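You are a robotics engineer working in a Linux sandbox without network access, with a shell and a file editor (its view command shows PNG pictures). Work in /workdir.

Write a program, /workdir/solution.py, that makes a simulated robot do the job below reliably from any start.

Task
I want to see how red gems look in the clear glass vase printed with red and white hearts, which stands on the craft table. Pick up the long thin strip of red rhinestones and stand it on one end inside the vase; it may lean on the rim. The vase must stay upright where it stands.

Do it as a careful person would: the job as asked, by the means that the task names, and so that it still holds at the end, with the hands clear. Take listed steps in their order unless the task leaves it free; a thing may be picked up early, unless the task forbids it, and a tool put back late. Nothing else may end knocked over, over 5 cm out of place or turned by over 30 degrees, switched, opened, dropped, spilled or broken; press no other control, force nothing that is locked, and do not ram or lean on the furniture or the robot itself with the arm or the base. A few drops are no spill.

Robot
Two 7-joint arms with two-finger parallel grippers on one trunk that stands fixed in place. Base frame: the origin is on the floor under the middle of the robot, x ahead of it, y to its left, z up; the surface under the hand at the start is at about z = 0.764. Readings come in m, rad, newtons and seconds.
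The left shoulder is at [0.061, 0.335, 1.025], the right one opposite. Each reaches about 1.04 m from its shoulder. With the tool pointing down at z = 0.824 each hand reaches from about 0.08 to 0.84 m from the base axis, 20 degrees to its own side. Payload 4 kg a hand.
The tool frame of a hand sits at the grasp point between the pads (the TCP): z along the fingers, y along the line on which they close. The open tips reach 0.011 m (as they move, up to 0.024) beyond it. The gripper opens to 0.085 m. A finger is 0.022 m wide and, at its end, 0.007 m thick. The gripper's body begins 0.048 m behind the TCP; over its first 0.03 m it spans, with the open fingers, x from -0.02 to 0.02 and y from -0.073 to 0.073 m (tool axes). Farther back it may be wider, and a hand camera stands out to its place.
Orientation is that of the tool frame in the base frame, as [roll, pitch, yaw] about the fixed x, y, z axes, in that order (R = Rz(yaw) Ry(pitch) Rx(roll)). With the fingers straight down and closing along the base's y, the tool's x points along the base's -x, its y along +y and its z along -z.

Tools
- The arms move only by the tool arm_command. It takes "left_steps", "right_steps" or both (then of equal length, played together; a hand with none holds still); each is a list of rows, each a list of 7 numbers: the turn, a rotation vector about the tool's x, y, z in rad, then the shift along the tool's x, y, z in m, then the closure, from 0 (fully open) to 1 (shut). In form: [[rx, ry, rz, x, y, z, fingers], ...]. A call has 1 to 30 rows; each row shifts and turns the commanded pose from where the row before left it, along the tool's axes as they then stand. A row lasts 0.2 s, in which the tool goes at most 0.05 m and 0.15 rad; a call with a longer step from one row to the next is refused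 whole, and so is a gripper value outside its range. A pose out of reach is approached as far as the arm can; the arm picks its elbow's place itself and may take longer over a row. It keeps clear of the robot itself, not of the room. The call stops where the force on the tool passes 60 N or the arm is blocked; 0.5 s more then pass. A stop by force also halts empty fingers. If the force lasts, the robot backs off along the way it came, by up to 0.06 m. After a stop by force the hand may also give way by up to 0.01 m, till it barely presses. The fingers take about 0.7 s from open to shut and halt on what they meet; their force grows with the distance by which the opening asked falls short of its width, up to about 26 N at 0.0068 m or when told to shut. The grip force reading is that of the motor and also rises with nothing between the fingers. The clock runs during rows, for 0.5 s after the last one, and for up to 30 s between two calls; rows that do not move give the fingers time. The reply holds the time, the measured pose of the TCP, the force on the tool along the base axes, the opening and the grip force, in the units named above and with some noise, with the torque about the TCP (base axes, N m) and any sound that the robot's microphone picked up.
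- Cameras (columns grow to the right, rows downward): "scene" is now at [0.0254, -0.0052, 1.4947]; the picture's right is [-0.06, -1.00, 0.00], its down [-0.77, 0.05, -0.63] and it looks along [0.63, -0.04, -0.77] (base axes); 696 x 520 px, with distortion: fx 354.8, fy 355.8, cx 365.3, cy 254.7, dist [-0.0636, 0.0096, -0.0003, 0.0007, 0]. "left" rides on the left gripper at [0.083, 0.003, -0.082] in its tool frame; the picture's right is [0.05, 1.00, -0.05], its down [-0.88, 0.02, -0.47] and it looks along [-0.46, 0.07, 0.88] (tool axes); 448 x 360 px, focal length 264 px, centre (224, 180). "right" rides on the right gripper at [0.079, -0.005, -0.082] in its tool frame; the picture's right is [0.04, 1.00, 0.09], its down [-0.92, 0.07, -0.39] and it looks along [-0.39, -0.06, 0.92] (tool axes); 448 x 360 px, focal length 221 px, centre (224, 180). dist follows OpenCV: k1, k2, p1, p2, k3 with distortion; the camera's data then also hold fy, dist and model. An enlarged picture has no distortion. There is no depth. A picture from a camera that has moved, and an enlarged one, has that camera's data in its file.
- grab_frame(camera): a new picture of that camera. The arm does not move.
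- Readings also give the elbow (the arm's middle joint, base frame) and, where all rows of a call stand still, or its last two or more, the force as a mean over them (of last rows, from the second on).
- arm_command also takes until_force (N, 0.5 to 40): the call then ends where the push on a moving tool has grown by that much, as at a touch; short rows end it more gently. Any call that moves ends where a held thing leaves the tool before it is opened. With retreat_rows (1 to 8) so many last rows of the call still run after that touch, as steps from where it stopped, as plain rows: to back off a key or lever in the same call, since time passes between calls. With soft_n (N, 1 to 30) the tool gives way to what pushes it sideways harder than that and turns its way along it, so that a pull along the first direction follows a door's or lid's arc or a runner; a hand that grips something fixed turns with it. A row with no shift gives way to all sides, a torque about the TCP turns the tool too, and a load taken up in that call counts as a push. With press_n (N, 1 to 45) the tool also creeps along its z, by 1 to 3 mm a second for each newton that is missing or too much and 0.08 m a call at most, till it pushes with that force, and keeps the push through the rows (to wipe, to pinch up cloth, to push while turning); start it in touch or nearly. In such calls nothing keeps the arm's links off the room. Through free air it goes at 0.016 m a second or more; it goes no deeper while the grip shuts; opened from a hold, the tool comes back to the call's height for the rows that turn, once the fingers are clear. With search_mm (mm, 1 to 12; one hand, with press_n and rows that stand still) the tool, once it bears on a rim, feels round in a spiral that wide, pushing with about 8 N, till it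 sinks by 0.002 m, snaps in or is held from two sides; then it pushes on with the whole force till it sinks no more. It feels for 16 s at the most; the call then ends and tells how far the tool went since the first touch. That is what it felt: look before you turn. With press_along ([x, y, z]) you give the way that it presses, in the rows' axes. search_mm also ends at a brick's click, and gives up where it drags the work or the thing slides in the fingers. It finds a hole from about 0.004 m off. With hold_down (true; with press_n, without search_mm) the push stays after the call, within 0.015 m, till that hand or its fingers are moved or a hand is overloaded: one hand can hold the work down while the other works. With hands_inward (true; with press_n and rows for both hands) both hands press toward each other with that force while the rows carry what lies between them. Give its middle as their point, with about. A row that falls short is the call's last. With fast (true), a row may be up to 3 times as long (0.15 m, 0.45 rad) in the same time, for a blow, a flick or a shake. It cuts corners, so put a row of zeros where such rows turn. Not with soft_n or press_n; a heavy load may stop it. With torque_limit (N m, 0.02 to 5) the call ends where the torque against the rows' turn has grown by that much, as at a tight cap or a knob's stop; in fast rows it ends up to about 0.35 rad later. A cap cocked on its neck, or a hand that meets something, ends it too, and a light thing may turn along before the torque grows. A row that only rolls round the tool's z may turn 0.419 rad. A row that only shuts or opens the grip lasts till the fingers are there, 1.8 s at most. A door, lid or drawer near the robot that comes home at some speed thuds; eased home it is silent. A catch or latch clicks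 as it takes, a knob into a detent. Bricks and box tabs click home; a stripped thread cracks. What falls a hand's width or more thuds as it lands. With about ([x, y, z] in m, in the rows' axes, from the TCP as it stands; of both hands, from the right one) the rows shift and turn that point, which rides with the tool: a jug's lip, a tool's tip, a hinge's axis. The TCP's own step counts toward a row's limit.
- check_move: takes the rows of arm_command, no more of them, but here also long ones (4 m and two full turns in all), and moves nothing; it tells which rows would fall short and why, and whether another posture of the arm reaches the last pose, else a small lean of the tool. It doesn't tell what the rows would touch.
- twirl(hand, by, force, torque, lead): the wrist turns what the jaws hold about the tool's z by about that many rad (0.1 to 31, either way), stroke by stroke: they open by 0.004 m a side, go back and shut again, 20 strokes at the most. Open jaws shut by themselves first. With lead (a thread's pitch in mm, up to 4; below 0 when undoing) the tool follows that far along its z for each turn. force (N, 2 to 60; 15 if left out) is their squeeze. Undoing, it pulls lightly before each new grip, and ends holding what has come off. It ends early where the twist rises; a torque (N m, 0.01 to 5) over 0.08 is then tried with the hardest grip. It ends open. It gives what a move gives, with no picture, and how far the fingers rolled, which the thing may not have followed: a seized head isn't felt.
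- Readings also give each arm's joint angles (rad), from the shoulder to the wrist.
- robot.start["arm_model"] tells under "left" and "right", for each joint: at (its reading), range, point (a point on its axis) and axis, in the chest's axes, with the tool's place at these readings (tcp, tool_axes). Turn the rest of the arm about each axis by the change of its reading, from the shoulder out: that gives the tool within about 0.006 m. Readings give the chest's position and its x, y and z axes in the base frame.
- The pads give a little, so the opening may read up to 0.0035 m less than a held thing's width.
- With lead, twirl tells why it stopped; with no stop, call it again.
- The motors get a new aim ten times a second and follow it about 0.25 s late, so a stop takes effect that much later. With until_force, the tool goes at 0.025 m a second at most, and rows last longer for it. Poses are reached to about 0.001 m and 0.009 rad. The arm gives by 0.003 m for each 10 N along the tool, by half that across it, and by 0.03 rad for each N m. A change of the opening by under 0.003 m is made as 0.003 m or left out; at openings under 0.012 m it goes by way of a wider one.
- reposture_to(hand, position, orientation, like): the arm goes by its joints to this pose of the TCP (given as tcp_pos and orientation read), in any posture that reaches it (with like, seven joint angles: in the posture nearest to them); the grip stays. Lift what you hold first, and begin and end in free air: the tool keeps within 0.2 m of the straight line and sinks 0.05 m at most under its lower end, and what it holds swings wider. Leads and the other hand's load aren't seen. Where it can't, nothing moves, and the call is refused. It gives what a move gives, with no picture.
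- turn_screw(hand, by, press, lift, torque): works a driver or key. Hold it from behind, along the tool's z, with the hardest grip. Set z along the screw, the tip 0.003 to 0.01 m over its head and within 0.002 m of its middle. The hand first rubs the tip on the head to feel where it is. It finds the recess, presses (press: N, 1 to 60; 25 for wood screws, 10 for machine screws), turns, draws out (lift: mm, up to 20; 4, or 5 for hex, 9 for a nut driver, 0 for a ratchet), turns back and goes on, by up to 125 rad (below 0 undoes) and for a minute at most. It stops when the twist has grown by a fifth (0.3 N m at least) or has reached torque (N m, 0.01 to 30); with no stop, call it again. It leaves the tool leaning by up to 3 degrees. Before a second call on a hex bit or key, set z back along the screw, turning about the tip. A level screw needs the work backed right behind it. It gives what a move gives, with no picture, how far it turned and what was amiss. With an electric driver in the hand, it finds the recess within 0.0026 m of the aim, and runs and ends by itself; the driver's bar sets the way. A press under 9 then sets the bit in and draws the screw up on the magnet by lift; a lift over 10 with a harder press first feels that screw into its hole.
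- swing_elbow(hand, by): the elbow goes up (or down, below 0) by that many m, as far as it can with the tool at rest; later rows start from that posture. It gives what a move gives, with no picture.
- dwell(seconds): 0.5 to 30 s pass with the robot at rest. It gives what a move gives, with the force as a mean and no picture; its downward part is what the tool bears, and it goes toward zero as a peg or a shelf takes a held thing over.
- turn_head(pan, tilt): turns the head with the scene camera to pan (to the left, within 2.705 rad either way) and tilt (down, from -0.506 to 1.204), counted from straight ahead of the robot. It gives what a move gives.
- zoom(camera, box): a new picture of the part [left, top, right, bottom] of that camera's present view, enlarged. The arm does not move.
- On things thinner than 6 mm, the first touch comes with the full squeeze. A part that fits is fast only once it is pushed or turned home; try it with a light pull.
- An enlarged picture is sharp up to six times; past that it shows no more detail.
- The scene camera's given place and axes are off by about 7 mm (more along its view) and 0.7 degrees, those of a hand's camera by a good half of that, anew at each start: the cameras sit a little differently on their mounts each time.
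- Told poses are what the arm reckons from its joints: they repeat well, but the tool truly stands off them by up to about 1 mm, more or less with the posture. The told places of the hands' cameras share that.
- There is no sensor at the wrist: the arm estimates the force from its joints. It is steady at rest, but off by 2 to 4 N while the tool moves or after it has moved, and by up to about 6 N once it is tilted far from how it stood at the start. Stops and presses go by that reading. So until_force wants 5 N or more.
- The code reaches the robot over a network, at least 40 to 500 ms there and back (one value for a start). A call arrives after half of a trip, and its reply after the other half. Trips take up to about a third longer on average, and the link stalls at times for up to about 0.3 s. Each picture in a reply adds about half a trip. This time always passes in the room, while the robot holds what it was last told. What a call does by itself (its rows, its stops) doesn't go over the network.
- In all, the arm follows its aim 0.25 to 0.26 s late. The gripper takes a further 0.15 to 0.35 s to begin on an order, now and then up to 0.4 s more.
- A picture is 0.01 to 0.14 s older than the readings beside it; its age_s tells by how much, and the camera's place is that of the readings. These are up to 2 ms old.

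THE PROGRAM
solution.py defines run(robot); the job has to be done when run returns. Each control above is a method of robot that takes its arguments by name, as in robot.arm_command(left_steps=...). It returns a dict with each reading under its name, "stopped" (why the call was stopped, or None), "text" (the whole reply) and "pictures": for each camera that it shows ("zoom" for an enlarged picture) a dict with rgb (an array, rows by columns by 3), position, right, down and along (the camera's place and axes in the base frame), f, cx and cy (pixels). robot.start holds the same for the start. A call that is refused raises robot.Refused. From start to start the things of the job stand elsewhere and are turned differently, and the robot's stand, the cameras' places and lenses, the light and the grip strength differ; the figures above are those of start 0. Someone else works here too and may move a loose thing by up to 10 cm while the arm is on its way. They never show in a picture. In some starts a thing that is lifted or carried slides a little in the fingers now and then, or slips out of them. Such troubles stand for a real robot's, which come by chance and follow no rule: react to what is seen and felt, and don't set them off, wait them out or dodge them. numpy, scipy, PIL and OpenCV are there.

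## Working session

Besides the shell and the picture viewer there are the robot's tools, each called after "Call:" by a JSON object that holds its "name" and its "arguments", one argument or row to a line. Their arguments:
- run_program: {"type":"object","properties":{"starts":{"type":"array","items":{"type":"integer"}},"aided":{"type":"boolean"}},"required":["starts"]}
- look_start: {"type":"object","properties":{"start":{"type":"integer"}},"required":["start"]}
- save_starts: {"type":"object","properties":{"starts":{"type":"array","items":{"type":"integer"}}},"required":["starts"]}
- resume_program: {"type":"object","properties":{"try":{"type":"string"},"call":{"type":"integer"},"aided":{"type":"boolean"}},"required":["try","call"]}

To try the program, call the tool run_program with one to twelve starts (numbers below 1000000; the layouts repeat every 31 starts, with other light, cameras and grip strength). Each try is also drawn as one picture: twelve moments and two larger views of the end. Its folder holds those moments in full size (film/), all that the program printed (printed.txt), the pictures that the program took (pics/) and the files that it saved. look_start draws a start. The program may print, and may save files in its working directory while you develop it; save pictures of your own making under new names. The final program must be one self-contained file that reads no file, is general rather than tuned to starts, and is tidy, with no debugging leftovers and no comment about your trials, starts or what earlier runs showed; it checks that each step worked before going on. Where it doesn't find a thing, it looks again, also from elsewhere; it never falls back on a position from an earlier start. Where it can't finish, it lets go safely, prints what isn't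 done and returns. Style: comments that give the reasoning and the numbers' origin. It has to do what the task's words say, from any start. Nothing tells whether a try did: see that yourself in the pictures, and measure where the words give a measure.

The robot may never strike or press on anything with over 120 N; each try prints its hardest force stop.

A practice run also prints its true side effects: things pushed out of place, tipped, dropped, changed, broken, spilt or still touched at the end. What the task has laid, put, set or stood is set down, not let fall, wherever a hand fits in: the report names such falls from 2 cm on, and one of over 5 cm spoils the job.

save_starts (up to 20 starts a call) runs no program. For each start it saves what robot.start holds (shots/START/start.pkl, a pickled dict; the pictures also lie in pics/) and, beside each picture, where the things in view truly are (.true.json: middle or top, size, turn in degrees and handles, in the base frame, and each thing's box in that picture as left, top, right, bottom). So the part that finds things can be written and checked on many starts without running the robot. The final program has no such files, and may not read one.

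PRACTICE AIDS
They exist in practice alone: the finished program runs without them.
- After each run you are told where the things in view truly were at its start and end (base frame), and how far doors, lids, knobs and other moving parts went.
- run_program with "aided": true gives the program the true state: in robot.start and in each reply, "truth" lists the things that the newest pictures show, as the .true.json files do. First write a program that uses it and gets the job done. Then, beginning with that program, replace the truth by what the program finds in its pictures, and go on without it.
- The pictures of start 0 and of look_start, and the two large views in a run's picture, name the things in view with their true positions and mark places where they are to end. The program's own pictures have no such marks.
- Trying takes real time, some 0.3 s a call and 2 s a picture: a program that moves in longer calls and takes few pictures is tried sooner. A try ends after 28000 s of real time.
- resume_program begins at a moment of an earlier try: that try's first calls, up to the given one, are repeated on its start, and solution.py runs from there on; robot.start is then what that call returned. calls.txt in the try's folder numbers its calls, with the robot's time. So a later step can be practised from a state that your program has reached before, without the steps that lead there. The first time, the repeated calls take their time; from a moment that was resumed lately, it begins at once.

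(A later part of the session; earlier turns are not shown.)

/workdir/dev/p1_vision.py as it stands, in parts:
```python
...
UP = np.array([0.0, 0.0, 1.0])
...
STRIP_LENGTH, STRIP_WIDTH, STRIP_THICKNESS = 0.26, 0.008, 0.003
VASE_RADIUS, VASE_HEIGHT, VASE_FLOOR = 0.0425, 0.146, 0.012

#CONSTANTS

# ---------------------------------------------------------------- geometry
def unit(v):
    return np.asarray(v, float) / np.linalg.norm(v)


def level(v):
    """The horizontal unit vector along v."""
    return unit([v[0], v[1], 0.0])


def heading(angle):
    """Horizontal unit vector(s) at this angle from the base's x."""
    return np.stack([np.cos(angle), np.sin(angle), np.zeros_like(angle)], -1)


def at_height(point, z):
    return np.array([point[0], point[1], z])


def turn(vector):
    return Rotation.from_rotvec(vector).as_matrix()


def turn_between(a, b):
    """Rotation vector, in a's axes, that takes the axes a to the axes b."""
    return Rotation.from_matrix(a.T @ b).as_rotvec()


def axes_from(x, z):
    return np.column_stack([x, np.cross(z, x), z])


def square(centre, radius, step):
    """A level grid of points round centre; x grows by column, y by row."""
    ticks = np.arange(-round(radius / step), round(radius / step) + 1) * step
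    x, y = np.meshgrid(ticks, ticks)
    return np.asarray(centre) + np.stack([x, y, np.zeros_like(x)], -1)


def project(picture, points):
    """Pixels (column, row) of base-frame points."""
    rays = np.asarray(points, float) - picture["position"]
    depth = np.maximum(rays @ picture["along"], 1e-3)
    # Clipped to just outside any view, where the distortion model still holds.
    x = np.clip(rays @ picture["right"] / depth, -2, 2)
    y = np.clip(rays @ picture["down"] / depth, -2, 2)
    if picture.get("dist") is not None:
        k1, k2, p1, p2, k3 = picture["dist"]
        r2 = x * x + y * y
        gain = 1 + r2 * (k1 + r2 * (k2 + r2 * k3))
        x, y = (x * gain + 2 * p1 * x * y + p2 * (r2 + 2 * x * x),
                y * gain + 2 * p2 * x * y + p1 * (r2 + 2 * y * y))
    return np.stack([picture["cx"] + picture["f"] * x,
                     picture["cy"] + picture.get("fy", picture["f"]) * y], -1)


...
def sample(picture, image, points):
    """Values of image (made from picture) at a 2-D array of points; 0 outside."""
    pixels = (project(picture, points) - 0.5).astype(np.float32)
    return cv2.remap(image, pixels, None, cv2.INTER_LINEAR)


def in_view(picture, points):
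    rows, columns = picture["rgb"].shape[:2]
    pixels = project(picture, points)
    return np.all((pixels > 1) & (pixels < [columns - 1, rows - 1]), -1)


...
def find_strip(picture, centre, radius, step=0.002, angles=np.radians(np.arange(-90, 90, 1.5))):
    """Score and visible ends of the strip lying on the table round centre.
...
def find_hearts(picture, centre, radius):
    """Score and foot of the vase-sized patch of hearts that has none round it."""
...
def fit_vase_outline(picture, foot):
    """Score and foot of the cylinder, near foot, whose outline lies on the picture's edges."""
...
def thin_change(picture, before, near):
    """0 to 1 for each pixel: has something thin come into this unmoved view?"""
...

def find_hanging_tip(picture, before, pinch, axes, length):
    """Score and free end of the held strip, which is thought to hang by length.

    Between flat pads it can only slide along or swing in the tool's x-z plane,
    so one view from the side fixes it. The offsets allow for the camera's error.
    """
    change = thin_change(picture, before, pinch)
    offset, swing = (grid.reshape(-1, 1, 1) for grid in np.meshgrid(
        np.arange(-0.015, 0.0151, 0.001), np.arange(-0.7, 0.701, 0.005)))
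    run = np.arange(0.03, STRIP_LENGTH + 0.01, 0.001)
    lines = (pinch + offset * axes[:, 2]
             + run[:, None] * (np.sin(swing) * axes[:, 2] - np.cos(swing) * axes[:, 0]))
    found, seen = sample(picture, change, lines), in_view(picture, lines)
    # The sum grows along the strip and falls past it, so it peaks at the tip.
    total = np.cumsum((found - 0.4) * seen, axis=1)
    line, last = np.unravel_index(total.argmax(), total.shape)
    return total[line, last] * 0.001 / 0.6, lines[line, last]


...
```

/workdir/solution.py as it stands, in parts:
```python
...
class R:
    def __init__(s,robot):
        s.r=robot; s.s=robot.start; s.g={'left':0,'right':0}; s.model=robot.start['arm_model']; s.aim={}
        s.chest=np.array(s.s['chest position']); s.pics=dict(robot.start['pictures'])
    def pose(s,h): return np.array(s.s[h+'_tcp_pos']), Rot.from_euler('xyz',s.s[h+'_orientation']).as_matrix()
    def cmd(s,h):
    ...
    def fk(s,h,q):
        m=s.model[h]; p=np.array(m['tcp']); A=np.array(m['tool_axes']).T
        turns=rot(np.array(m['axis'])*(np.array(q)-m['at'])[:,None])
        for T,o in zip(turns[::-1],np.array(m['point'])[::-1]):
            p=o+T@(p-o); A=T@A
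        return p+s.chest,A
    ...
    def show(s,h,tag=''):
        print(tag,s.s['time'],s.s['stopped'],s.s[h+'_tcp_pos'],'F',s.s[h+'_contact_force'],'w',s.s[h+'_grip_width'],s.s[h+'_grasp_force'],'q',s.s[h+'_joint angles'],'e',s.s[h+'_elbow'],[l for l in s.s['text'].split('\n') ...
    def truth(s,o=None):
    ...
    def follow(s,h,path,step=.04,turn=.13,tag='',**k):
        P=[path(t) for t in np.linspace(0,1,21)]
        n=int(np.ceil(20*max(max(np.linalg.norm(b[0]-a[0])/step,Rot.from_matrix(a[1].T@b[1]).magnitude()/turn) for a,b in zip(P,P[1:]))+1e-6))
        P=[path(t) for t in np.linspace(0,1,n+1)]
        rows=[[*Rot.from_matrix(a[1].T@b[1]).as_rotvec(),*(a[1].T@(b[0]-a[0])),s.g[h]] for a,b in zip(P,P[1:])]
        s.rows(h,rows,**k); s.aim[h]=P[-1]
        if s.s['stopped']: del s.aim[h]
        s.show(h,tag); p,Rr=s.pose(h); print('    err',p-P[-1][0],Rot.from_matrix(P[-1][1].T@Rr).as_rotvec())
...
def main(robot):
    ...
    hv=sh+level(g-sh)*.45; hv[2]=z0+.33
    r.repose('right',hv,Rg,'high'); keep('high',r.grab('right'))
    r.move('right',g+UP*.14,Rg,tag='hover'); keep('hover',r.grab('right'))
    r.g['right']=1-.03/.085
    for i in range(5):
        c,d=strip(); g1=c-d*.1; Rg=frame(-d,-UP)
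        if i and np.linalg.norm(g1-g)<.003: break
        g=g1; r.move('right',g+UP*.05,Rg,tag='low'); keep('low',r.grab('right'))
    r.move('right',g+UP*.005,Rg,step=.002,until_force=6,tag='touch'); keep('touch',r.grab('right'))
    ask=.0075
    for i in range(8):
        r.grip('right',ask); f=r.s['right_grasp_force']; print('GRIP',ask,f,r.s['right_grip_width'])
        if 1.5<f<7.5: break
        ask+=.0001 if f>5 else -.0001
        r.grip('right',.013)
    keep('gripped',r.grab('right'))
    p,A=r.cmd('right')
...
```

View /tmp/a.png

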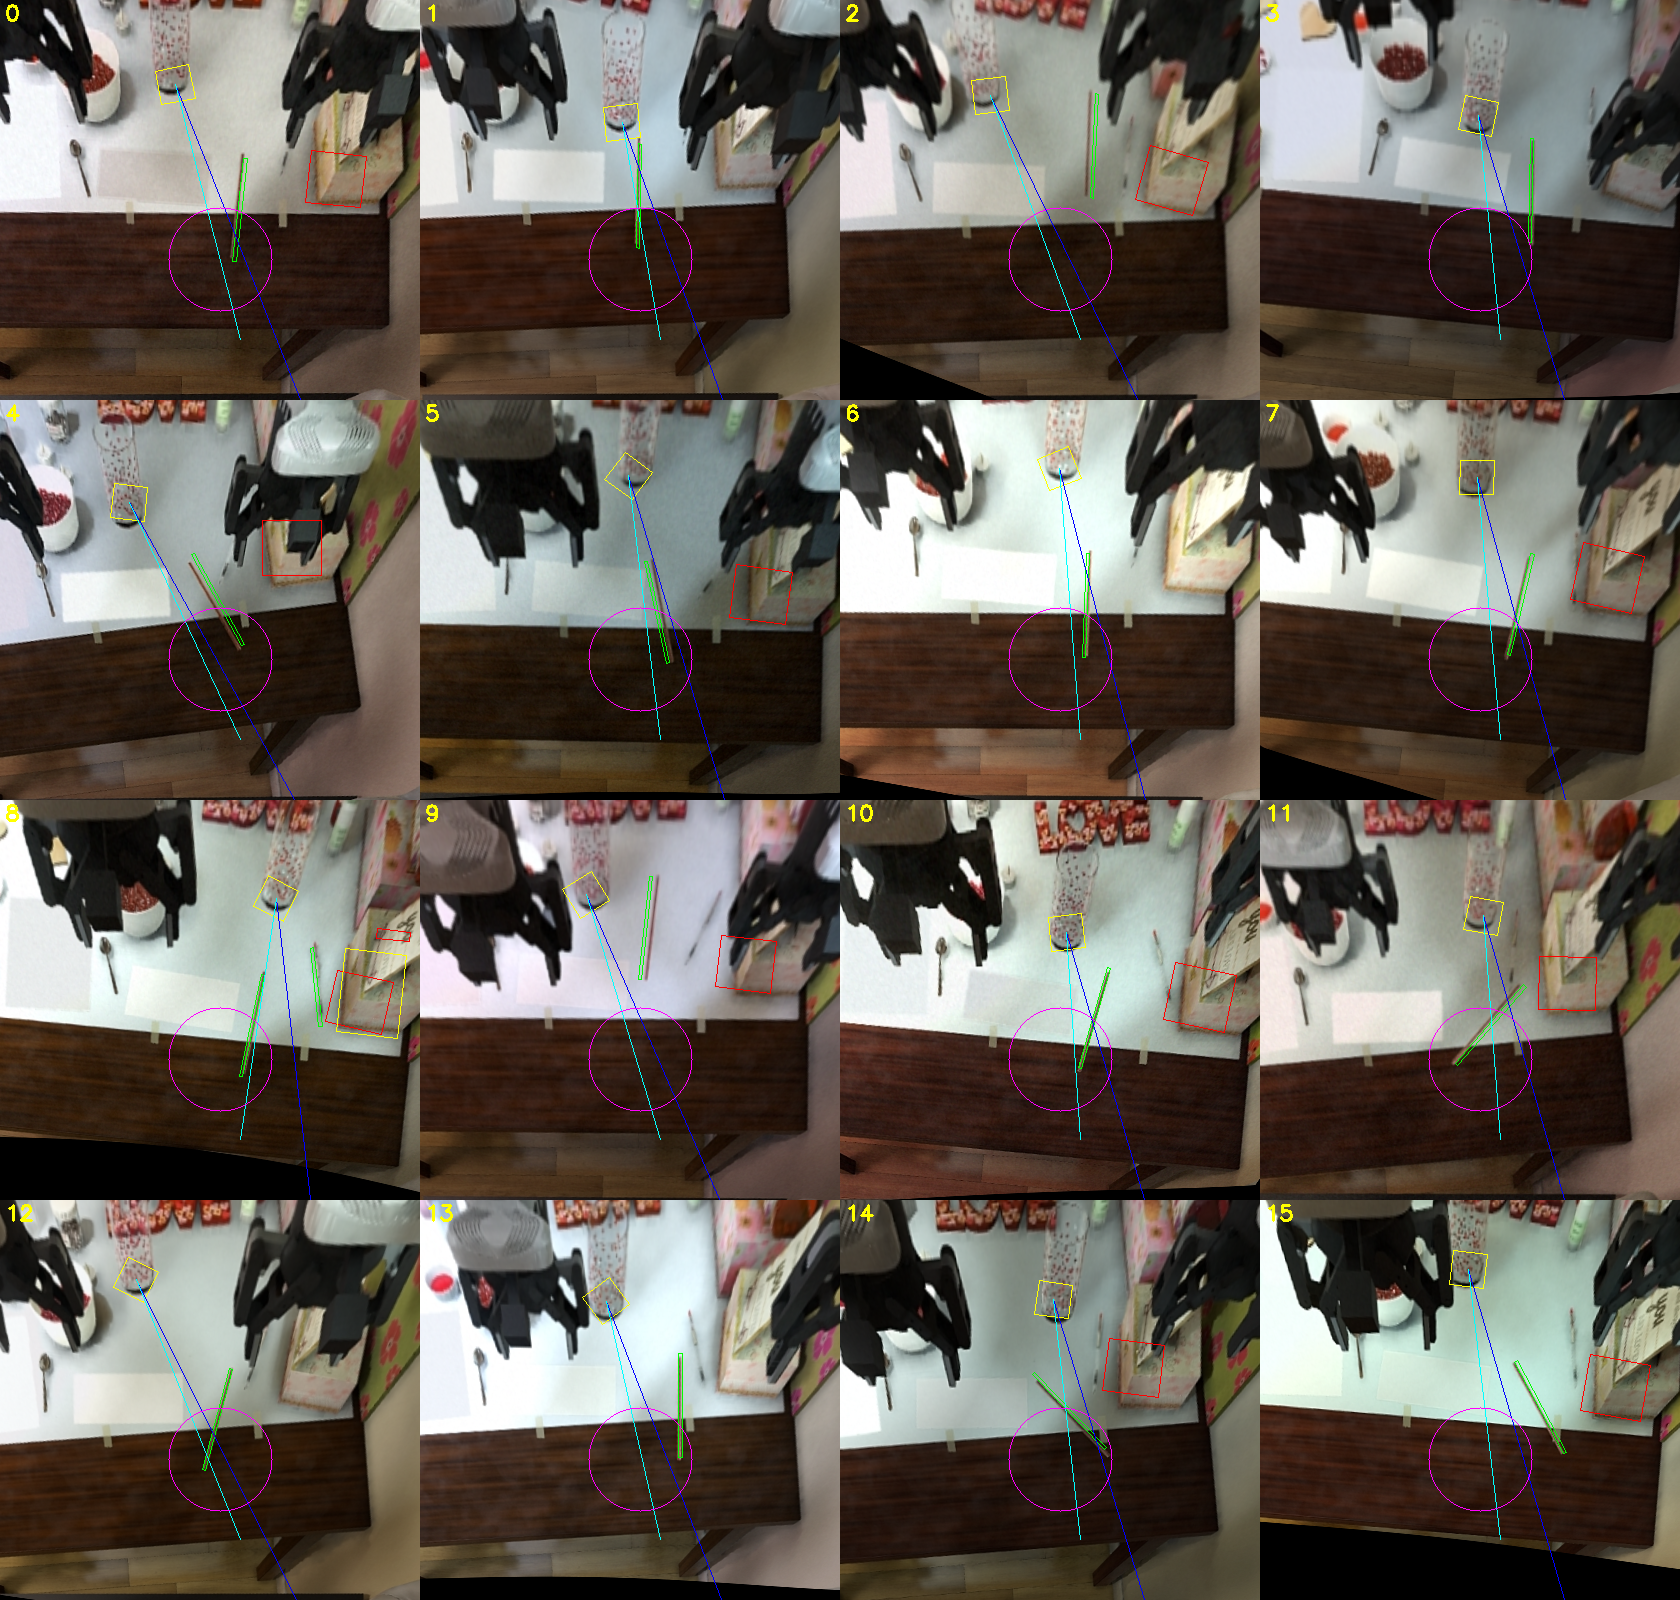

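```bash
cd /workdir && python3 - <<'E'
s=open('dev/p1_vision.py').read()
s=s.replace('''#CONSTANTS
''','''# The robot. Its nearly shut fingertips stand 0.024 beyond the TCP, so a strip
# pinched off the table passes between the pads at PINCH (tool axes).
FULL_OPENING, FINGER_REACH = 0.085, 0.024
PINCH = np.array([0.0, 0.0, FINGER_REACH - STRIP_THICKNESS / 2])
RIGHT_SHOULDER = np.array([0.061, -0.335, 1.025])
# The stated height of the table. It may be 1 cm off; the first touch corrects it.
STATED_TABLE = 0.764

# The stub left above the pinch lets the strip slide a little and still be held.
STUB = 0.03
# The strip is swung round here: before the robot, at half the right arm's reach.
TURNING_PLACE = np.array([0.52, -0.08, 0.0])
# Joint moves may sink by 0.05. From this height they still clear the things
# on the table, the tallest of which is about as tall as the standing strip.
TRAVEL_HEIGHT = 0.34
# How far the strip leans when it is let go. Less than the 0.28 that takes it
# from the middle of the vase's floor to the rim, so the hand never levers on it.
LEAN = 0.24
# The force reading is off by up to 4 N in motion; this much more is a touch.
TOUCH_FORCE = 6
ATTEMPTS = 8

''')
a=s.index('def find_hanging_tip')
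s=s[:a]+'''def find_hanging_tip(picture, before, pinch, axes):
    """Length seen of the strip that is pinched in a tool with these axes, and its free end.

    Between flat pads it can only slide along or swing in the tool's x-z plane,
    so one view from the side fixes it. The offsets allow for the camera's error.
    """
    offset, swing = (grid.reshape(-1, 1, 1) for grid in np.meshgrid(
        np.arange(-0.015, 0.0151, 0.0015), np.arange(-0.6, 0.601, 0.005)))
    run = np.arange(0.03, STRIP_LENGTH + 0.01, 0.002)
    lines = (pinch + offset * axes[:, 2]
             + run[:, None] * (np.sin(swing) * axes[:, 2] - np.cos(swing) * axes[:, 0]))
    found = sample(picture, thin_change(picture, before, pinch), lines)
    # The sum grows along the strip and falls past it, so it peaks at the tip.
    total = np.cumsum((found - 0.4) * in_view(picture, lines), axis=1)
    line, last = np.unravel_index(total.argmax(), total.shape)
    return total[line, last] * 0.002 / 0.6, lines[line, last]


def standing_score(picture, before, vase):
    """0 to 1: has a line appeared from the vase's floor up and out through its mouth?"""
    ring = (VASE_RADIUS - 0.005) * heading(np.linspace(0, 2 * np.pi, 72, endpoint=False))
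    feet = square(vase + VASE_FLOOR * UP, VASE_RADIUS, 0.005).reshape(-1, 1, 3)
    directions = (vase + VASE_HEIGHT * UP + ring - feet).reshape(-1, 1, 3)
    directions /= np.linalg.norm(directions, axis=-1, keepdims=True)
    lines = (np.repeat(feet, len(ring), 0)
             + np.linspace(0.02, STRIP_LENGTH - 0.02, 45)[:, None] * directions)
    found = sample(picture, thin_change(picture, before, vase), lines)
    # Its worst third counts, so a strip across the mouth or behind the vase doesn't pass.
    return found.reshape(len(lines), 3, -1).mean(2).min(1).max()
'''
open('dev/p1_vision.py','w').write(s)
E
cat > dev/p2_task.py <<'E'


# ------------------------------------------------------------------ motion

class Setback(Exception):
    """A step did not work; the job starts over from a safe place."""


class Arm:
    """One arm, moved by poses: the TCP's position and the tool's axes as columns."""

    def __init__(self, robot, side):
        self.robot, self.side = robot, side
        self.readings = robot.start
        self.model = robot.start["arm_model"][side]
        self.closure = 0.0
        self.aim = self.pose()

    def reading(self, name):
        return np.array(self.readings[f"{self.side}_{name}"])

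    def pose(self):
        return (self.reading("tcp_pos"),
                Rotation.from_euler("xyz", self.reading("orientation")).as_matrix())

    def is_at(self, position, axes, distance, angle):
        now, now_axes = self.pose()
        return (np.linalg.norm(now - position) < distance
                and np.linalg.norm(turn_between(now_axes, axes)) < angle)

    def commanded(self):
        """The pose from which rows count: the last aim, if the arm got there."""
        return self.aim if self.is_at(*self.aim, 0.003, 0.02) else self.pose()

    def pose_at(self, joints):
        position, axes = np.array(self.model["tcp"]), np.array(self.model["tool_axes"]).T
        turns = turn(np.array(self.model["axis"]) * (joints - self.model["at"])[:, None])
        for matrix, point in zip(turns[::-1], np.array(self.model["point"])[::-1]):
            position, axes = point + matrix @ (position - point), matrix @ axes
        chest = np.array(self.robot.start["chest axes"]).T
        return self.robot.start["chest position"] + chest @ position, chest @ axes

    def posture_for(self, position, axes):
        """Joint angles for this pose with the elbow up, or None if it is out of reach."""
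        # The margins to the joints' limits leave room for the moves that follow.
        margin = np.array([0.15] * 6 + [0.35])
        low, high = np.array(self.model["range"]).T

        def misfit(joints):
            reached, reached_axes = self.pose_at(joints)
            # The two faint terms keep the arm's rolls small, and so the elbow up.
            return np.r_[reached - position, 0.3 * turn_between(axes, reached_axes),
                         0.004 * joints[2], 0.001 * joints[4]]

        fits = [least_squares(misfit, [0, 0.5, 0, 1.3, 0, bend, roll],
                              bounds=(low + margin, high - margin), max_nfev=60)
                for bend, roll in ((1, -2.4), (1, 0), (1, 2.4), (-0.7, 0))]
        best = min(fits, key=lambda fit: fit.cost)
        return best.x if np.linalg.norm(best.fun[:6]) < 0.002 else None

    def reaches(self, position, axes):
        return self.posture_for(position, axes) is not None

    def arrive(self, position, axes):
        if self.readings["stopped"]:
            raise Setback(f"the {self.side} arm {self.readings['stopped']}")
        if not self.is_at(position, axes, 0.008, 0.05):
            raise Setback(f"the {self.side} arm fell short of its aim")
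        self.aim = position, axes

    def reposture(self, position, axes):
        joints = self.posture_for(position, axes)
        if joints is None:
            raise Setback(f"a pose is out of the {self.side} arm's reach")
        self.readings = self.robot.reposture_to(
            hand=self.side, position=position.tolist(), like=joints.tolist(),
            orientation=Rotation.from_matrix(axes).as_euler("xyz").tolist())
        self.arrive(position, axes)

    def send(self, steps, **options):
        rows = [[*map(float, step), self.closure] for step in steps]
        for first in range(0, len(rows), 30):
            self.readings = self.robot.arm_command(
                **{f"{self.side}_steps": rows[first:first + 30]}, **options)
            if self.readings["stopped"]:
                return

    def move(self, position, axes=None, step=0.025, until_force=None, about=(0, 0, 0), way=None):
        """Go to a pose by rows of this length; True if until_force ended the move early.

        The point about (tool axes) goes straight. The tool turns the short way,
        unless way gives the rotation vector.
        """
        start, start_axes = self.commanded()
        axes = start_axes if axes is None else axes
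        way = turn_between(start_axes, axes) if way is None else way
        first, last = start + start_axes @ about, position + axes @ about
        angle = np.linalg.norm(way)
        length = np.linalg.norm(last - first) + angle * np.linalg.norm(about)
        # A row may turn by 0.15; 0.12 leaves a margin.
        shares = np.linspace(0, 1, int(max(length / step, angle / 0.12)) + 2)[:, None]
        frames = start_axes @ turn(shares * way)
        points = first + shares * (last - first) - frames @ about
        steps = [[*(shares[1] * way), *(frame.T @ shift)]
                 for frame, shift in zip(frames, np.diff(points, axis=0))]
        self.send(steps, **({"until_force": until_force} if until_force else {}))
        if until_force and self.readings["stopped"]:
            self.aim = self.pose()
            return True
        self.arrive(position, axes)
        return False

    def set_opening(self, opening):
        self.closure = float(1 - opening / FULL_OPENING)
        # The gripper may begin 0.75 s late: four more rows let it settle.
        self.send(np.zeros((5, 6)))

    def squeeze(self):
        """The grip force as a mean of three readings, as each has 0.4 N of noise."""
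        forces = [self.reading("grasp_force")]
        for _ in range(2):
            self.send(np.zeros((1, 6)))
            forces.append(self.reading("grasp_force"))
        return np.mean(forces)


# --------------------------------------------------------------------- job

class Job:
    def __init__(self, robot):
        self.robot = robot
        self.hand, self.watcher = Arm(robot, "right"), Arm(robot, "left")
        self.table = STATED_TABLE
        self.touches = []        # heights at which the fingertips have met the table
        self.vase = None         # the middle of its foot
        self.watched = None      # the place for which the left camera is posted
        self.empty_view = None   # that camera's picture of the vase without the strip
        self.hanging = None      # length from the pinch to the free end, while held
        self.swing = 0.0         # how far the strip has turned between the pads
        self.failed_grips = 0

    def over(self, point, height=0.0):
        return at_height(point, self.table + height)

    def grab(self, camera):
        return self.robot.grab_frame(camera=camera)["pictures"][camera]

    def zoom(self, camera, pixel, focal_length):
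        lens = self.robot.start["pictures"][camera]
        size = np.array(lens["rgb"].shape[1::-1])
        half = size / 2 * min(1, lens["f"] / focal_length)
        centre = np.clip(pixel, half, size - half)
        box = [round(float(edge)) for edge in (*(centre - half), *(centre + half))]
        return self.robot.zoom(camera=camera, box=box)["pictures"]["zoom"]

    # The vase

    def post_watcher(self):
        """Aim the left camera at the vase's mouth, from the left and about 35 degrees above."""
        lens, (position, axes) = self.grab("left"), self.watcher.pose()
        # It stands off farther for a vase on the right, to stay out of the right arm's way.
        aside = max(0.3, 0.18 - self.vase[1])
        camera = self.vase + [-0.2, aside, 0.19 + 0.7 * aside]
        look = unit(self.over(self.vase, VASE_HEIGHT) - camera)
        aimed = Rotation.align_vectors([look, level(np.cross(look, UP))],
                                       [axes.T @ lens["along"], [0, 1, 0]],
                                       weights=[100, 1])[0].as_matrix()
        go = self.watcher.reposture if self.watched is None else self.watcher.move
        self.watched = self.empty_view = None
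        go(camera - aimed @ axes.T @ (lens["position"] - position), aimed)
        self.watched = self.vase

    def side_view(self):
        lens = self.robot.start["pictures"]["left"]
        # About a pixel per mm at the vase; the camera is 0.1 behind the TCP.
        distance = np.linalg.norm(self.over(self.watched, VASE_HEIGHT) - self.watcher.pose()[0])
        return self.zoom("left", (lens["cx"], lens["cy"]), 950 * round(distance + 0.1, 2))

    def sight_vase(self, picture):
        """Whether the picture clearly shows the vase upright, and its likeliest place."""
        # The search is wider than the 0.1 by which someone may have moved it.
        hearts, foot = find_hearts(picture, self.over(self.vase), 0.15)
        outline, foot = fit_vase_outline(picture, foot)
        return hearts > 0.2 and outline > 0.3, foot

    def watch_vase(self):
        """Follow the vase with the left camera; its picture, or None if it isn't there."""
        for _ in range(3):
            if self.watched is None or np.linalg.norm(self.vase - self.watched) > 0.05:
                self.post_watcher()
            picture = self.side_view()
            clear, self.vase = self.sight_vase(picture)
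            if np.linalg.norm(self.vase - self.watched) <= 0.05:
                return picture if clear else None
        return None

    def vase_guesses(self):
        """Places worth a close look: the last, those with hearts, then all within reach."""
        if self.vase is not None:
            yield self.vase
        for y in (0.0, -0.25, 0.25):
            # At this focal length a heart is 7 px wide, and a view spans 0.6 m.
            spot = self.over([0.85, y])
            pixel = project(self.robot.start["pictures"]["scene"], spot + VASE_HEIGHT / 2 * UP)
            score, foot = find_hearts(self.zoom("scene", pixel, 1200), spot, 0.35)
            if score > 0.3:
                yield foot
        for x in (0.9, 0.7):
            for y in (0.2, 0.0, -0.2):
                yield self.over([x, y])

    def locate_vase(self):
        for self.vase in self.vase_guesses():
            picture = self.watch_vase()
            if picture is not None:
                return picture
        self.vase = None
        raise Setback("the vase was not found")

    # The strip on the table

    def strip_views(self):
        yield self.grab("right")
        yield self.grab("scene")
        for y in (-0.25, -0.05):
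            # From here the hand's camera looks ahead over all that the arm can reach.
            self.hand.reposture(self.over([0.4, y], TRAVEL_HEIGHT), axes_from([-1, 0, 0], -UP))
            yield self.grab("right")
            yield self.grab("scene")

    def locate_strip(self):
        best_score, best_ends = 0.0, None
        for picture in self.strip_views():
            score, ends = find_strip(picture, self.over([0.65, -0.1]), 0.45)
            if score > 0.65 * STRIP_LENGTH:
                return ends
            if score > best_score:
                best_score, best_ends = score, ends
        # Other lines on the table, such as the brush, are worth a third of it at most.
        if best_score < 0.4 * STRIP_LENGTH:
            raise Setback("the strip was not found")
        return best_ends

    def grip_pose(self, ends, tilt, height):
        """The pose with the pads this high over the pinch near the first of these ends.

        The tool's x points away from the strip, so the camera looks along it.
        """
        along = level(ends[1] - ends[0])
        axes = axes_from(-along, -UP) @ turn([0, -tilt, 0])
        return self.over(ends[0] + STUB * along, height) - axes @ PINCH, axes

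    def plan_grip(self, ends):
        """The ends, with the one to take first, and the tilt that reaches it."""
        choices = sorted((ends, ends[::-1]), key=lambda e: np.linalg.norm(e[0] - RIGHT_SHOULDER))
        # After two failures at one end, the other gets its turn.
        if self.failed_grips % 3 == 2:
            choices.reverse()
        # Fingers tilted ahead by 0.4 reach 0.1 farther, and the camera still clears the table.
        for tilt in (0.0, 0.4):
            for choice in choices:
                # The hand and its camera take up 0.08 round the end.
                free = np.linalg.norm((choice[0] - self.vase)[:2]) > VASE_RADIUS + 0.08
                if free and self.hand.reaches(*self.grip_pose(choice, tilt, 0.1)):
                    return choice, tilt
        raise Setback("neither end of the strip can be reached")

    def look_again(self, ends):
        """The strip's ends, in the same order, from a hand's length above it."""
        score, seen = find_strip(self.grab("right"), self.over(ends.mean(0)), 0.25)
        if score < 0.35 * STRIP_LENGTH:
            raise Setback("the strip is no longer where it was")
        return seen if (seen[1] - seen[0]) @ (ends[1] - ends[0]) > 0 else seen[::-1]

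    def look_closely(self, ends):
        """The first end and a point farther along, from just above the strip."""
        along = level(ends[1] - ends[0])
        angles = np.arctan2(along[1], along[0]) + np.radians(np.arange(-10, 10.1, 0.5))
        score, seen = find_strip(self.grab("right"), self.over(ends[0] + 0.05 * along),
                                 0.12, 0.001, angles)
        # So close, the view may hold no more than 0.08 of it, partly shaded by the fingers.
        if score < 0.03:
            raise Setback("the strip is no longer under the hand")
        return seen

    def offset_from_pinch(self, ends):
        """How far along and across the strip its wanted pinch lies from the pads' middle."""
        position, axes = self.hand.pose()
        along = level(ends[1] - ends[0])
        offset = ends[0] + STUB * along - position - axes @ PINCH
        return offset @ along, offset @ np.cross(UP, along)

    def touch_table(self):
        # The aim puts the fingertips 0.025 under the table as it is known, twice its doubt.
        aim = self.over(self.hand.commanded()[0], FINGER_REACH - 0.025)
        if not self.hand.move(aim, step=0.002, until_force=TOUCH_FORCE):
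            raise Setback("the fingers did not meet the table")

    def straddle(self, ends, tilt):
        """Set the fingertips on the table on both sides of the strip; gives the stub."""
        position, axes = self.grip_pose(ends, tilt, 0.12)
        halfway = RIGHT_SHOULDER + 0.45 * level(position - RIGHT_SHOULDER)
        self.hand.reposture(self.over(halfway, TRAVEL_HEIGHT), axes)
        self.hand.move(position, axes, step=0.04)
        # Someone may move the strip meanwhile, so each height gets looks till one agrees.
        for height, look, tolerance in ((0.12, self.look_again, 0.03),
                                        (0.03, self.look_closely, 0.005)):
            for _ in range(4):
                if self.hand.move(*self.grip_pose(ends, tilt, height), until_force=2 * TOUCH_FORCE):
                    self.failed_grips += 1
                    raise Setback("the hand met something on its way down")
                ends = look(ends)
                if np.hypot(*self.offset_from_pinch(ends)) < tolerance:
                    break
            # This leaves 12 mm on each side, twice the camera's error.
            self.hand.set_opening(STRIP_WIDTH + 0.024)
        self.failed_grips += 1
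        self.touch_table()
        touched = self.hand.pose()[0][2] - FINGER_REACH
        if touched > self.table + (0.004 if self.touches else 0.02):
            raise Setback("the fingers stopped above the table")
        self.touches.append(touched)
        self.table = min(self.touches)
        along, across = self.offset_from_pinch(self.look_closely(ends))
        if abs(along) > 0.012 or abs(across) > 0.008:
            raise Setback("the strip does not lie between the fingers")
        return STUB - along

    def pinch(self):
        """Close on the strip with a few newtons.

        Only the last 3 mm of the pads hold it, and a hard squeeze pops it out.
        The jaws press with 20 N from 1 mm under its width on and miss an order
        by some tenths of a mm, so they try until the force is right.
        """
        opening = STRIP_WIDTH - 0.0005
        for count in range(20):
            self.hand.set_opening(opening)
            force = self.hand.squeeze()
            if 2 < force < 8 + count / 4:
                return
            if force <= 2 and self.hand.reading("grip_width") < 0.8 * STRIP_WIDTH:
                break
            opening += 0.0001 if force > 2 else -0.0001
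            # Changes of under 3 mm aren't made, so each try comes from wider.
            self.hand.set_opening(STRIP_WIDTH + 0.005)
        raise Setback("the fingers got no good hold of the strip")

    def holds_strip(self):
        # Empty jaws read 0 N give or take 0.4; the pinch began with 2 N or more.
        return self.hanging is not None and (self.hand.reading("grasp_force") > 1.8
                                             or self.hand.squeeze() > 0.8)

    def carry(self, position, axes=None, **options):
        self.hand.move(position, axes, **options)
        if not self.holds_strip():
            raise Setback("the strip slipped out of the fingers")

    def take_strip(self):
        ends, tilt = self.plan_grip(self.locate_strip())
        stub = self.straddle(ends, tilt)
        self.pinch()
        self.hanging, self.swing, self.failed_grips = STRIP_LENGTH - stub, 0.0, 0
        if tilt:
            # Tilted pads hold by a corner only: enough to draw the strip nearer, not to lift it.
            position = self.hand.commanded()[0] + 0.005 * UP
            self.carry(position)
            self.carry(position - 0.14 * level(ends[1] - ends[0]), step=0.01)
            self.touch_table()
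            self.hanging = None
            raise Setback("the strip lay too far away and has been drawn nearer")

    # The strip in the hand

    def approach(self):
        """The level way in which the fingers point at the vase.

        It starts before the chest rather than at the shoulder, which keeps the
        forearm off the tall things along the right wall.
        """
        return level(self.vase - [0.3, -0.14, 0.0])

    def turning_pose(self, x, height):
        """Fingers down, with the level strip's middle over the turning place."""
        position = TURNING_PLACE + (STRIP_LENGTH / 2 - STUB) * x
        return self.over(position, height + FINGER_REACH), axes_from(x, -UP)

    def swing_round(self):
        """Lift the strip and turn it till its free end points back at the robot."""
        position, axes = self.hand.commanded()
        x = level(axes[:, 0])
        # 0.1 clears the bowl and the boxes; it goes over the vase only if that is in its way.
        shares = np.linspace(0, 1, 20)[:, None]
        swept = (position - self.hanging * x * shares[:, None]
                 + (self.turning_pose(x, 0)[0] - position) * shares)
        gap = np.linalg.norm((swept - self.vase)[..., :2], axis=-1).min() - VASE_RADIUS
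        height = 0.1 if gap > 0.015 else VASE_HEIGHT + 0.03
        self.carry(position + height * UP, step=0.02)
        self.carry(*self.turning_pose(x, height))
        position, axes = self.turning_pose(self.approach(), height)
        # Of the two ways round, take the one that unwinds the wrist's last joint.
        angle = turn_between(self.hand.commanded()[1], axes)[2]
        angle += 2 * np.pi * round((self.hand.reading("joint angles")[6] - angle) / (2 * np.pi))
        for share in (0.5, 1.0):
            self.carry(*self.turning_pose(turn(-share * angle * UP) @ x, height),
                       about=(STUB - STRIP_LENGTH / 2, 0, 0))

    def hanging_pose(self, tip, lean=(0, 0, 0)):
        """Fingers level, the strip's free end at tip, its top leaning by this level vector."""
        strip = turn(np.cross(UP, lean)) @ axes_from(UP, self.approach())
        axes = strip @ turn([0, -self.swing, 0])
        return tip + self.hanging * strip[:, 0] - axes @ PINCH, axes

    def hang_over_vase(self):
        """Bring the free end over the vase's middle, as seen; gives the length seen to hang."""
        # The end clears the rim even if the whole stub has slid through the fingers.
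        height = VASE_HEIGHT + STUB + 0.01
        for _ in range(3):
            waiting = self.over(self.vase - 0.15 * self.approach(), height)
            self.carry(*self.hanging_pose(waiting), step=0.02)
            self.empty_view = self.watch_vase()
            if self.empty_view is None:
                raise Setback("the vase is no longer where it was")
            for _ in range(3):
                self.carry(*self.hanging_pose(self.over(self.vase, height)))
                picture = self.side_view()
                if np.linalg.norm(self.sight_vase(picture)[1] - self.vase) > 0.008:
                    break
                position, axes = self.hand.pose()
                pinch = position + axes @ PINCH
                seen, tip = find_hanging_tip(picture, self.empty_view, pinch, axes)
                # About 0.12 of the strip is in this view.
                if seen < 0.03:
                    raise Setback("the strip is not seen to hang from the fingers")
                # A quarter of the mouth's radius.
                if np.linalg.norm((tip - self.vase)[:2]) < 0.01:
                    return np.linalg.norm(tip - pinch)
                down, _, ahead = axes.T @ (tip - pinch)
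                self.swing = np.arctan2(ahead, -down)
                # Making up for more would bring the wrist down among the things on the table.
                if self.swing < -0.25:
                    raise Setback("the strip has turned too far in the fingers")
        raise Setback("the strip could not be lined up with the vase")

    def choose_lean(self):
        """To the left, away from the wall; or back toward the robot, if reach is short."""
        for angle in np.radians([90, 135, 180]):
            lean = LEAN * turn(angle * UP) @ self.approach()
            if self.hand.reaches(*self.hanging_pose(self.over(self.vase, VASE_HEIGHT), lean)):
                break
        return lean

    def set_down_in_vase(self, seen_length):
        left = np.cross(UP, self.approach())
        self.carry(*self.hanging_pose(self.over(self.vase, VASE_HEIGHT - 0.04)), step=0.015)
        # The foot goes a little the other way, which keeps the strip 0.015 off the rim.
        foot = self.over(self.vase - 0.012 * left, VASE_FLOOR)
        self.carry(*self.hanging_pose(foot + (STUB + 0.01) * UP, LEAN * left), step=0.012)
        # Aim 0.01 too deep, and deeper if it has slid up: on the floor it either
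        # stops the arm or slides in the light pinch, so it never has to fall.
        deeper = 0.01 + np.clip(self.hanging - seen_length, 0, 0.03)
        self.hand.move(*self.hanging_pose(foot - deeper * UP, LEAN * left),
                       step=0.003, until_force=TOUCH_FORCE)
        short = self.hand.pose()[0][2] - self.hanging_pose(foot, LEAN * left)[0][2]
        if short > max(seen_length - self.hanging, 0) + 0.015 and self.holds_strip():
            raise Setback("the strip was stopped above the vase's floor")
        self.let_go()

    def let_go(self):
        """Open, back off along the fingers, and rise."""
        position, axes = self.hand.commanded()
        # Fingers that point down are among the things on the table, and open only a little.
        self.hand.set_opening(0.03 if axes[2, 2] < -0.8 else FULL_OPENING)
        self.hanging = None
        if position[2] < self.table + TRAVEL_HEIGHT - 0.01:
            position = position - 0.12 * axes[:, 2] + 0.04 * UP
            self.hand.move(position, step=0.02)
            self.hand.move(self.over(position, TRAVEL_HEIGHT), step=0.04)
        self.hand.set_opening(FULL_OPENING)

    def put_back(self):
        """Lay the held strip down on the table."""
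        position, axes = self.hand.commanded()
        if axes[2, 2] > -0.8:
            # It hangs, perhaps in the vase: draw it out, and back toward the robot.
            position = self.over(position, VASE_HEIGHT + STRIP_LENGTH + 0.01)
            self.carry(position)
            self.carry(at_height(TURNING_PLACE + 0.15 * level(axes[:, 2]), position[2]))
            self.carry(*self.turning_pose(level(axes[:, 2]), 0.1), step=0.02)
        self.touch_table()

    def make_safe(self):
        if self.holds_strip():
            self.put_back()
        self.let_go()

    def is_done(self):
        """Look at the vase: is it upright, with the strip standing in it?"""
        picture = self.locate_vase()
        if self.empty_view is None:
            self.empty_view = picture
            return False
        return standing_score(picture, self.empty_view, self.vase) > 0.35

    def attempt(self):
        if self.is_done():
            return
        self.take_strip()
        self.swing_round()
        self.set_down_in_vase(self.hang_over_vase())
        if not self.is_done():
            raise Setback("the strip is not seen to stand in the vase")


def run(robot):
    job = Job(robot)
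    for _ in range(ATTEMPTS):
        try:
            job.attempt()
            print("Done: the strip stands in the vase.")
            return
        except (Setback, robot.Refused) as trouble:
            print(f"Setback: {trouble}.")
        try:
            job.make_safe()
        except (Setback, robot.Refused) as trouble:
            print(f"Setback while letting go: {trouble}.")
    print("Not done: the strip has not been stood in the vase.")
E
cat > dev/trace.py <<'E'


# ---- development tracing (not part of the final program)
import builtins as _b, pickle as _pk, time as _tm, traceback as _tb
np.set_printoptions(precision=4, suppress=True, linewidth=200)
_LOG = open('log.txt', 'w'); _DATA = []; _T = {}; _S = {'tag': [], 'job': None}
def log(*a): _b.print(*a, file=_LOG, flush=True)
def print(*a): _b.print(*a); log('PRINT', *a)
def _short(v):
    if isinstance(v, dict): return '<pic>'
    if isinstance(v, tuple): return ' '.join(_short(x) for x in v)
    if isinstance(v, (float, np.floating)): return '%.4f' % v
    return str(v).replace('\n', '')
def _truth(o):
    for t in o.get('truth', []) or []:
        if t['name'] in ('rhinestone strip', 'heart print vase'): _T[t['name'][0]] = t
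def _wrap(f, name):
    def g(*a, **k):
        t = _tm.process_time(); _S['tag'].append(name)
        if a and isinstance(a[0], Job): _S['job'] = a[0]; log('>', name)
        try: r = f(*a, **k)
        finally: _S['tag'].pop()
        if r is not None: log('  =', name, _short(r), '(%.1fs)' % (_tm.process_time() - t))
        if name in _VIS: _DATA.append(dict(tag=name, ctx=list(_S['tag']), args=a, result=r, T=dict(_T)))
        return r
    return g
_VIS = ['find_strip', 'find_hearts', 'fit_vase_outline', 'find_hanging_tip', 'standing_score']
for _n in _VIS: globals()[_n] = _wrap(globals()[_n], _n)
for _n in ['post_watcher', 'locate_vase', 'watch_vase', 'locate_strip', 'plan_grip', 'look_again', 'look_closely', 'offset_from_pinch', 'touch_table', 'straddle', 'pinch', 'swing_round', 'hang_over_vase', 'set_down_in_vase', 'let_go', 'put_back', 'is_done']:
    if hasattr(Job, _n): setattr(Job, _n, _wrap(getattr(Job, _n), _n))
Arm.squeeze = _wrap(Arm.squeeze, 'squeeze')
class _Proxy:
    def __init__(s, r): s._r = r; s.start = r.start; s.Refused = r.Refused; _truth(r.start)
    def __getattr__(s, n):
        def f(**k):
            o = getattr(s._r, n)(**k); _truth(o)
            if n in ('grab_frame', 'zoom'):
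                log('   ', n, k, *[(t['centre'], t.get('yaw'), t.get('foot_top_z')) for t in _T.values()])
            elif 'time' in o:
                h = k.get('hand') or ('left' if 'left_steps' in k else 'right')
                log('   ', n[:3], h[0], o['time'], o[h + '_tcp_pos'], 'F', o[h + '_contact_force'], 'w', o[h + '_grip_width'], o[h + '_grasp_force'], 'q', o[h + '_joint angles'], 'e', o[h + '_elbow'], o['stopped'] or '', *[l for l in o['text'].split('\n') if not l.startswith(('left', 'right', 'time', 'chest', 'head', 'stopped'))])
            return o
        return f
_run = run
def run(robot):
    try: _run(_Proxy(robot))
    except Exception: log(_tb.format_exc()); raise
    finally: _pk.dump(_DATA, open('data.pkl', 'wb'))
E
cat > dev/build.sh <<'E'
#!/bin/sh
# usage: build.sh [extra files...]   (no args: final program)
cd /workdir && cat dev/p1_vision.py dev/p2_task.py "$@" > solution.py && python3 -c "import ast;ast.parse(open('solution.py').read())" && wc -l solution.py
E
chmod +x dev/build.sh; dev/build.sh dev/trace.py
```

```text
868 solution.py
```

Call:
{"name": "run_program", "arguments": {
  "starts": [0,8,9],
  "aided": true
}}

```text
start 0: the program ran to its end; ended at 83 s after 42 calls; force stops 0; side effects: none; picture: runs/010_start0/film.png
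truly, at the start (base frame, m): rhinestone strip middle [0.625, -0.15, 0.765], turned 174.0 degrees; heart print vase middle [0.938, 0.012, 0.837], turned -169.0 degrees; string art plaque middle [0.702, -0.39, 0.917], turned 174.0 degrees
truly, at the end (base frame, m): rhinestone strip middle [0.937, 0.025, 0.892], turned 103.0 degrees; heart print vase middle [0.942, -0.001, 0.837], turned -169.0 degrees; gem bowl middle [0.88, 0.198, 0.803], turned -65.0 degrees; teaspoon middle [0.712, 0.235, 0.771], turned 16.0 degrees; white paper sheet middle [0.782, 0.4, 0.764], its own corners [[0.638, 0.502, 0.764], [0.647, 0.287, 0.764], [0.926, 0.299, 0.764], [0.916, 0.514, 0.764]], 100% lying open; white paper strip middle [0.698, 0.056, 0.764], its own corners [[0.647, 0.198, 0.764], [0.625, -0.076, 0.764], [0.75, -0.086, 0.764], [0.772, 0.188, 0.764]], 100% lying open; paint dish middle [0.982, 0.346, 0.777], turned -138.0 degrees; LED tea light middle [1.074, 0.264, 0.781], turned -46.0 degrees; LED tea light middle [1.06, 0.129, 0.781], turned -138.0 degrees; jar lid middle [1.13, 0.161, 0.83], turned -106.0 degrees; large wooden heart middle [1.032, 0.435, 0.767], turned -82.0 degrees; sponge middle [0.718, 0.576, 0.78]; flat back gem middle [0.902, 0.566, 0.77], turned 137.0 degrees; mixing cup middle [1.128, 0.351, 0.787], turned -103.0 degrees; pearl bead jar middle [1.13, 0.161, 0.799], turned -106.0 degrees; gem tray middle [0.928, 0.574, 0.77], turned -91.0 degrees
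truly, parts that move: butterfly box flap turns from 0 (shut) to 95 (open) degrees: -0 at the start, -0 to -0 on the way, -0 at the end; butterfly box lid turns from 0 (shut) to 115 (open) degrees: -0 at the start, -0 to -0 on the way, -0 at the end
Done: the strip stands in the vase.

start 8: the program ran to its end; ended at 77 s after 34 calls; force stops 0; side effects: none; picture: runs/010_start8/film.png
truly, at the start (base frame, m): rhinestone strip middle [0.586, -0.18, 0.753], turned 168.0 degrees; heart print vase middle [0.903, -0.24, 0.825], turned 153.0 degrees; string art plaque middle [0.644, -0.448, 0.907], turned 167.0 degrees; easel strut middle [0.635, -0.484, 0.884], turned to 45.2 degrees (shut 0.0, open 45.0); butterfly box lid middle [0.665, -0.48, 0.838], turned to -0.0 degrees (shut 0.0, open 115.0); butterfly box flap middle [0.673, -0.406, 0.808], turned to -0.0 degrees (shut 0.0, open 95.0); butterfly box middle [0.666, -0.479, 0.794], turned 174.0 degrees; paint brush middle [0.682, -0.341, 0.756], turned 6.0 degrees; bead case lid middle [0.809, -0.557, 0.914], turned to -0.0 degrees (shut 0.0, open 130.0); round bead case middle [0.812, -0.533, 0.894], turned -96.0 degrees
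truly, at the end (base frame, m): rhinestone strip middle [0.905, -0.219, 0.881], turned 82.0 degrees; heart print vase middle [0.902, -0.245, 0.825], turned 153.0 degrees; string art plaque middle [0.644, -0.448, 0.907], turned 167.0 degrees; butterfly box flap middle [0.673, -0.406, 0.808], turned to -0.0 degrees (shut 0.0, open 95.0); paint brush middle [0.682, -0.341, 0.756], turned 6.0 degrees; gem bowl middle [0.85, 0.106, 0.791], turned -147.0 degrees; nozzle cap middle [1.01, -0.378, 0.862], turned -90.0 degrees; white paper strip middle [0.646, 0.001, 0.752], its own corners [[0.609, 0.147, 0.752], [0.561, -0.124, 0.752], [0.684, -0.146, 0.752], [0.732, 0.125, 0.752]], 100% lying open; teaspoon middle [0.725, 0.182, 0.759], turned 13.0 degrees; round bead case middle [0.812, -0.533, 0.894], turned -96.0 degrees; butterfly box lid middle [0.665, -0.48, 0.838], turned to -0.0 degrees (shut 0.0, open 115.0); bead case lid middle [0.809, -0.557, 0.914], turned to -0.0 degrees (shut 0.0, open 130.0); wild flower box lid middle [0.925, -0.542, 0.931], turned 174.0 degrees; rose print box flap middle [0.962, -0.448, 0.825], turned to 0.0 degrees (shut 0.0, open 95.0); bottle cap middle [1.019, -0.489, 0.939], turned -132.0 degrees; glue bottle middle [1.01, -0.378, 0.804], turned -90.0 degrees
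truly, parts that move: easel strut turns from 0 (shut) to 45 (open) degrees: 45.2 at the start, 45.2 to 45.2 on the way, 45.2 at the end; butterfly box lid turns from 0 (shut) to 115 (open) degrees: -0 at the start, -0 to -0 on the way, -0 at the end; butterfly box flap turns from 0 (shut) to 95 (open) degrees: -0 at the start, -0 to -0 on the way, -0 at the end; bead case lid turns from 0 (shut) to 130 (open) degrees: -0 at the start, -0 to -0 on the way, -0 at the end; rose print box flap turns from 0 (shut) to 95 (open) degrees: 0 at the start, 0 to 0 on the way, 0 at the end; rose print box lid turns from 0 (shut) to 115 (open) degrees: -0 at the start, -0 to -0 on the way, -0 at the end
Done: the strip stands in the vase.

start 9: the program ran to its end; ended at 91 s after 42 calls; force stops 0; side effects: none; picture: runs/010_start9/film.png
truly, at the start (base frame, m): rhinestone strip middle [0.83, -0.114, 0.759], turned 174.0 degrees; heart print vase middle [0.913, 0.035, 0.831], turned -58.0 degrees; string art plaque middle [0.739, -0.365, 0.911], turned 173.0 degrees
truly, at the end (base frame, m): rhinestone strip middle [0.912, 0.061, 0.887], turned 97.0 degrees; heart print vase middle [0.913, 0.035, 0.831], turned -58.0 degrees; teaspoon middle [0.741, 0.278, 0.765], turned 10.0 degrees; gem bowl middle [0.876, 0.213, 0.797], turned -84.0 degrees; white paper sheet middle [0.778, 0.427, 0.758], its own corners [[0.633, 0.528, 0.758], [0.644, 0.312, 0.758], [0.922, 0.325, 0.758], [0.912, 0.541, 0.758]], 100% lying open; white paper strip middle [0.696, 0.082, 0.758], its own corners [[0.644, 0.224, 0.758], [0.624, -0.051, 0.758], [0.748, -0.06, 0.758], [0.769, 0.214, 0.758]], 100% lying open; paint dish middle [0.97, 0.325, 0.771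], turned -117.0 degrees; LED tea light middle [1.007, 0.141, 0.776], turned -87.0 degrees; paint brush middle [0.827, -0.241, 0.762], turned -25.0 degrees; sponge middle [0.714, 0.602, 0.774]; rinse cup middle [1.074, 0.342, 0.801], turned -54.0 degrees; string art plaque middle [0.739, -0.365, 0.911], turned 173.0 degrees
truly, parts that move: butterfly box flap turns from 0 (shut) to 95 (open) degrees: -0 at the start, -0 to -0 on the way, -0 at the end; butterfly box lid turns from 0 (shut) to 115 (open) degrees: -0 at the start, -0 to -0 on the way, -0 at the end; bead case lid turns from 0 (shut) to 130 (open) degrees: -0 at the start, -0 to -0 on the way, -0 at the end; rose print box flap turns from 0 (shut) to 95 (open) degrees: 0 at the start, 0 to 0 on the way, 0 at the end
Done: the strip stands in the vase.
```

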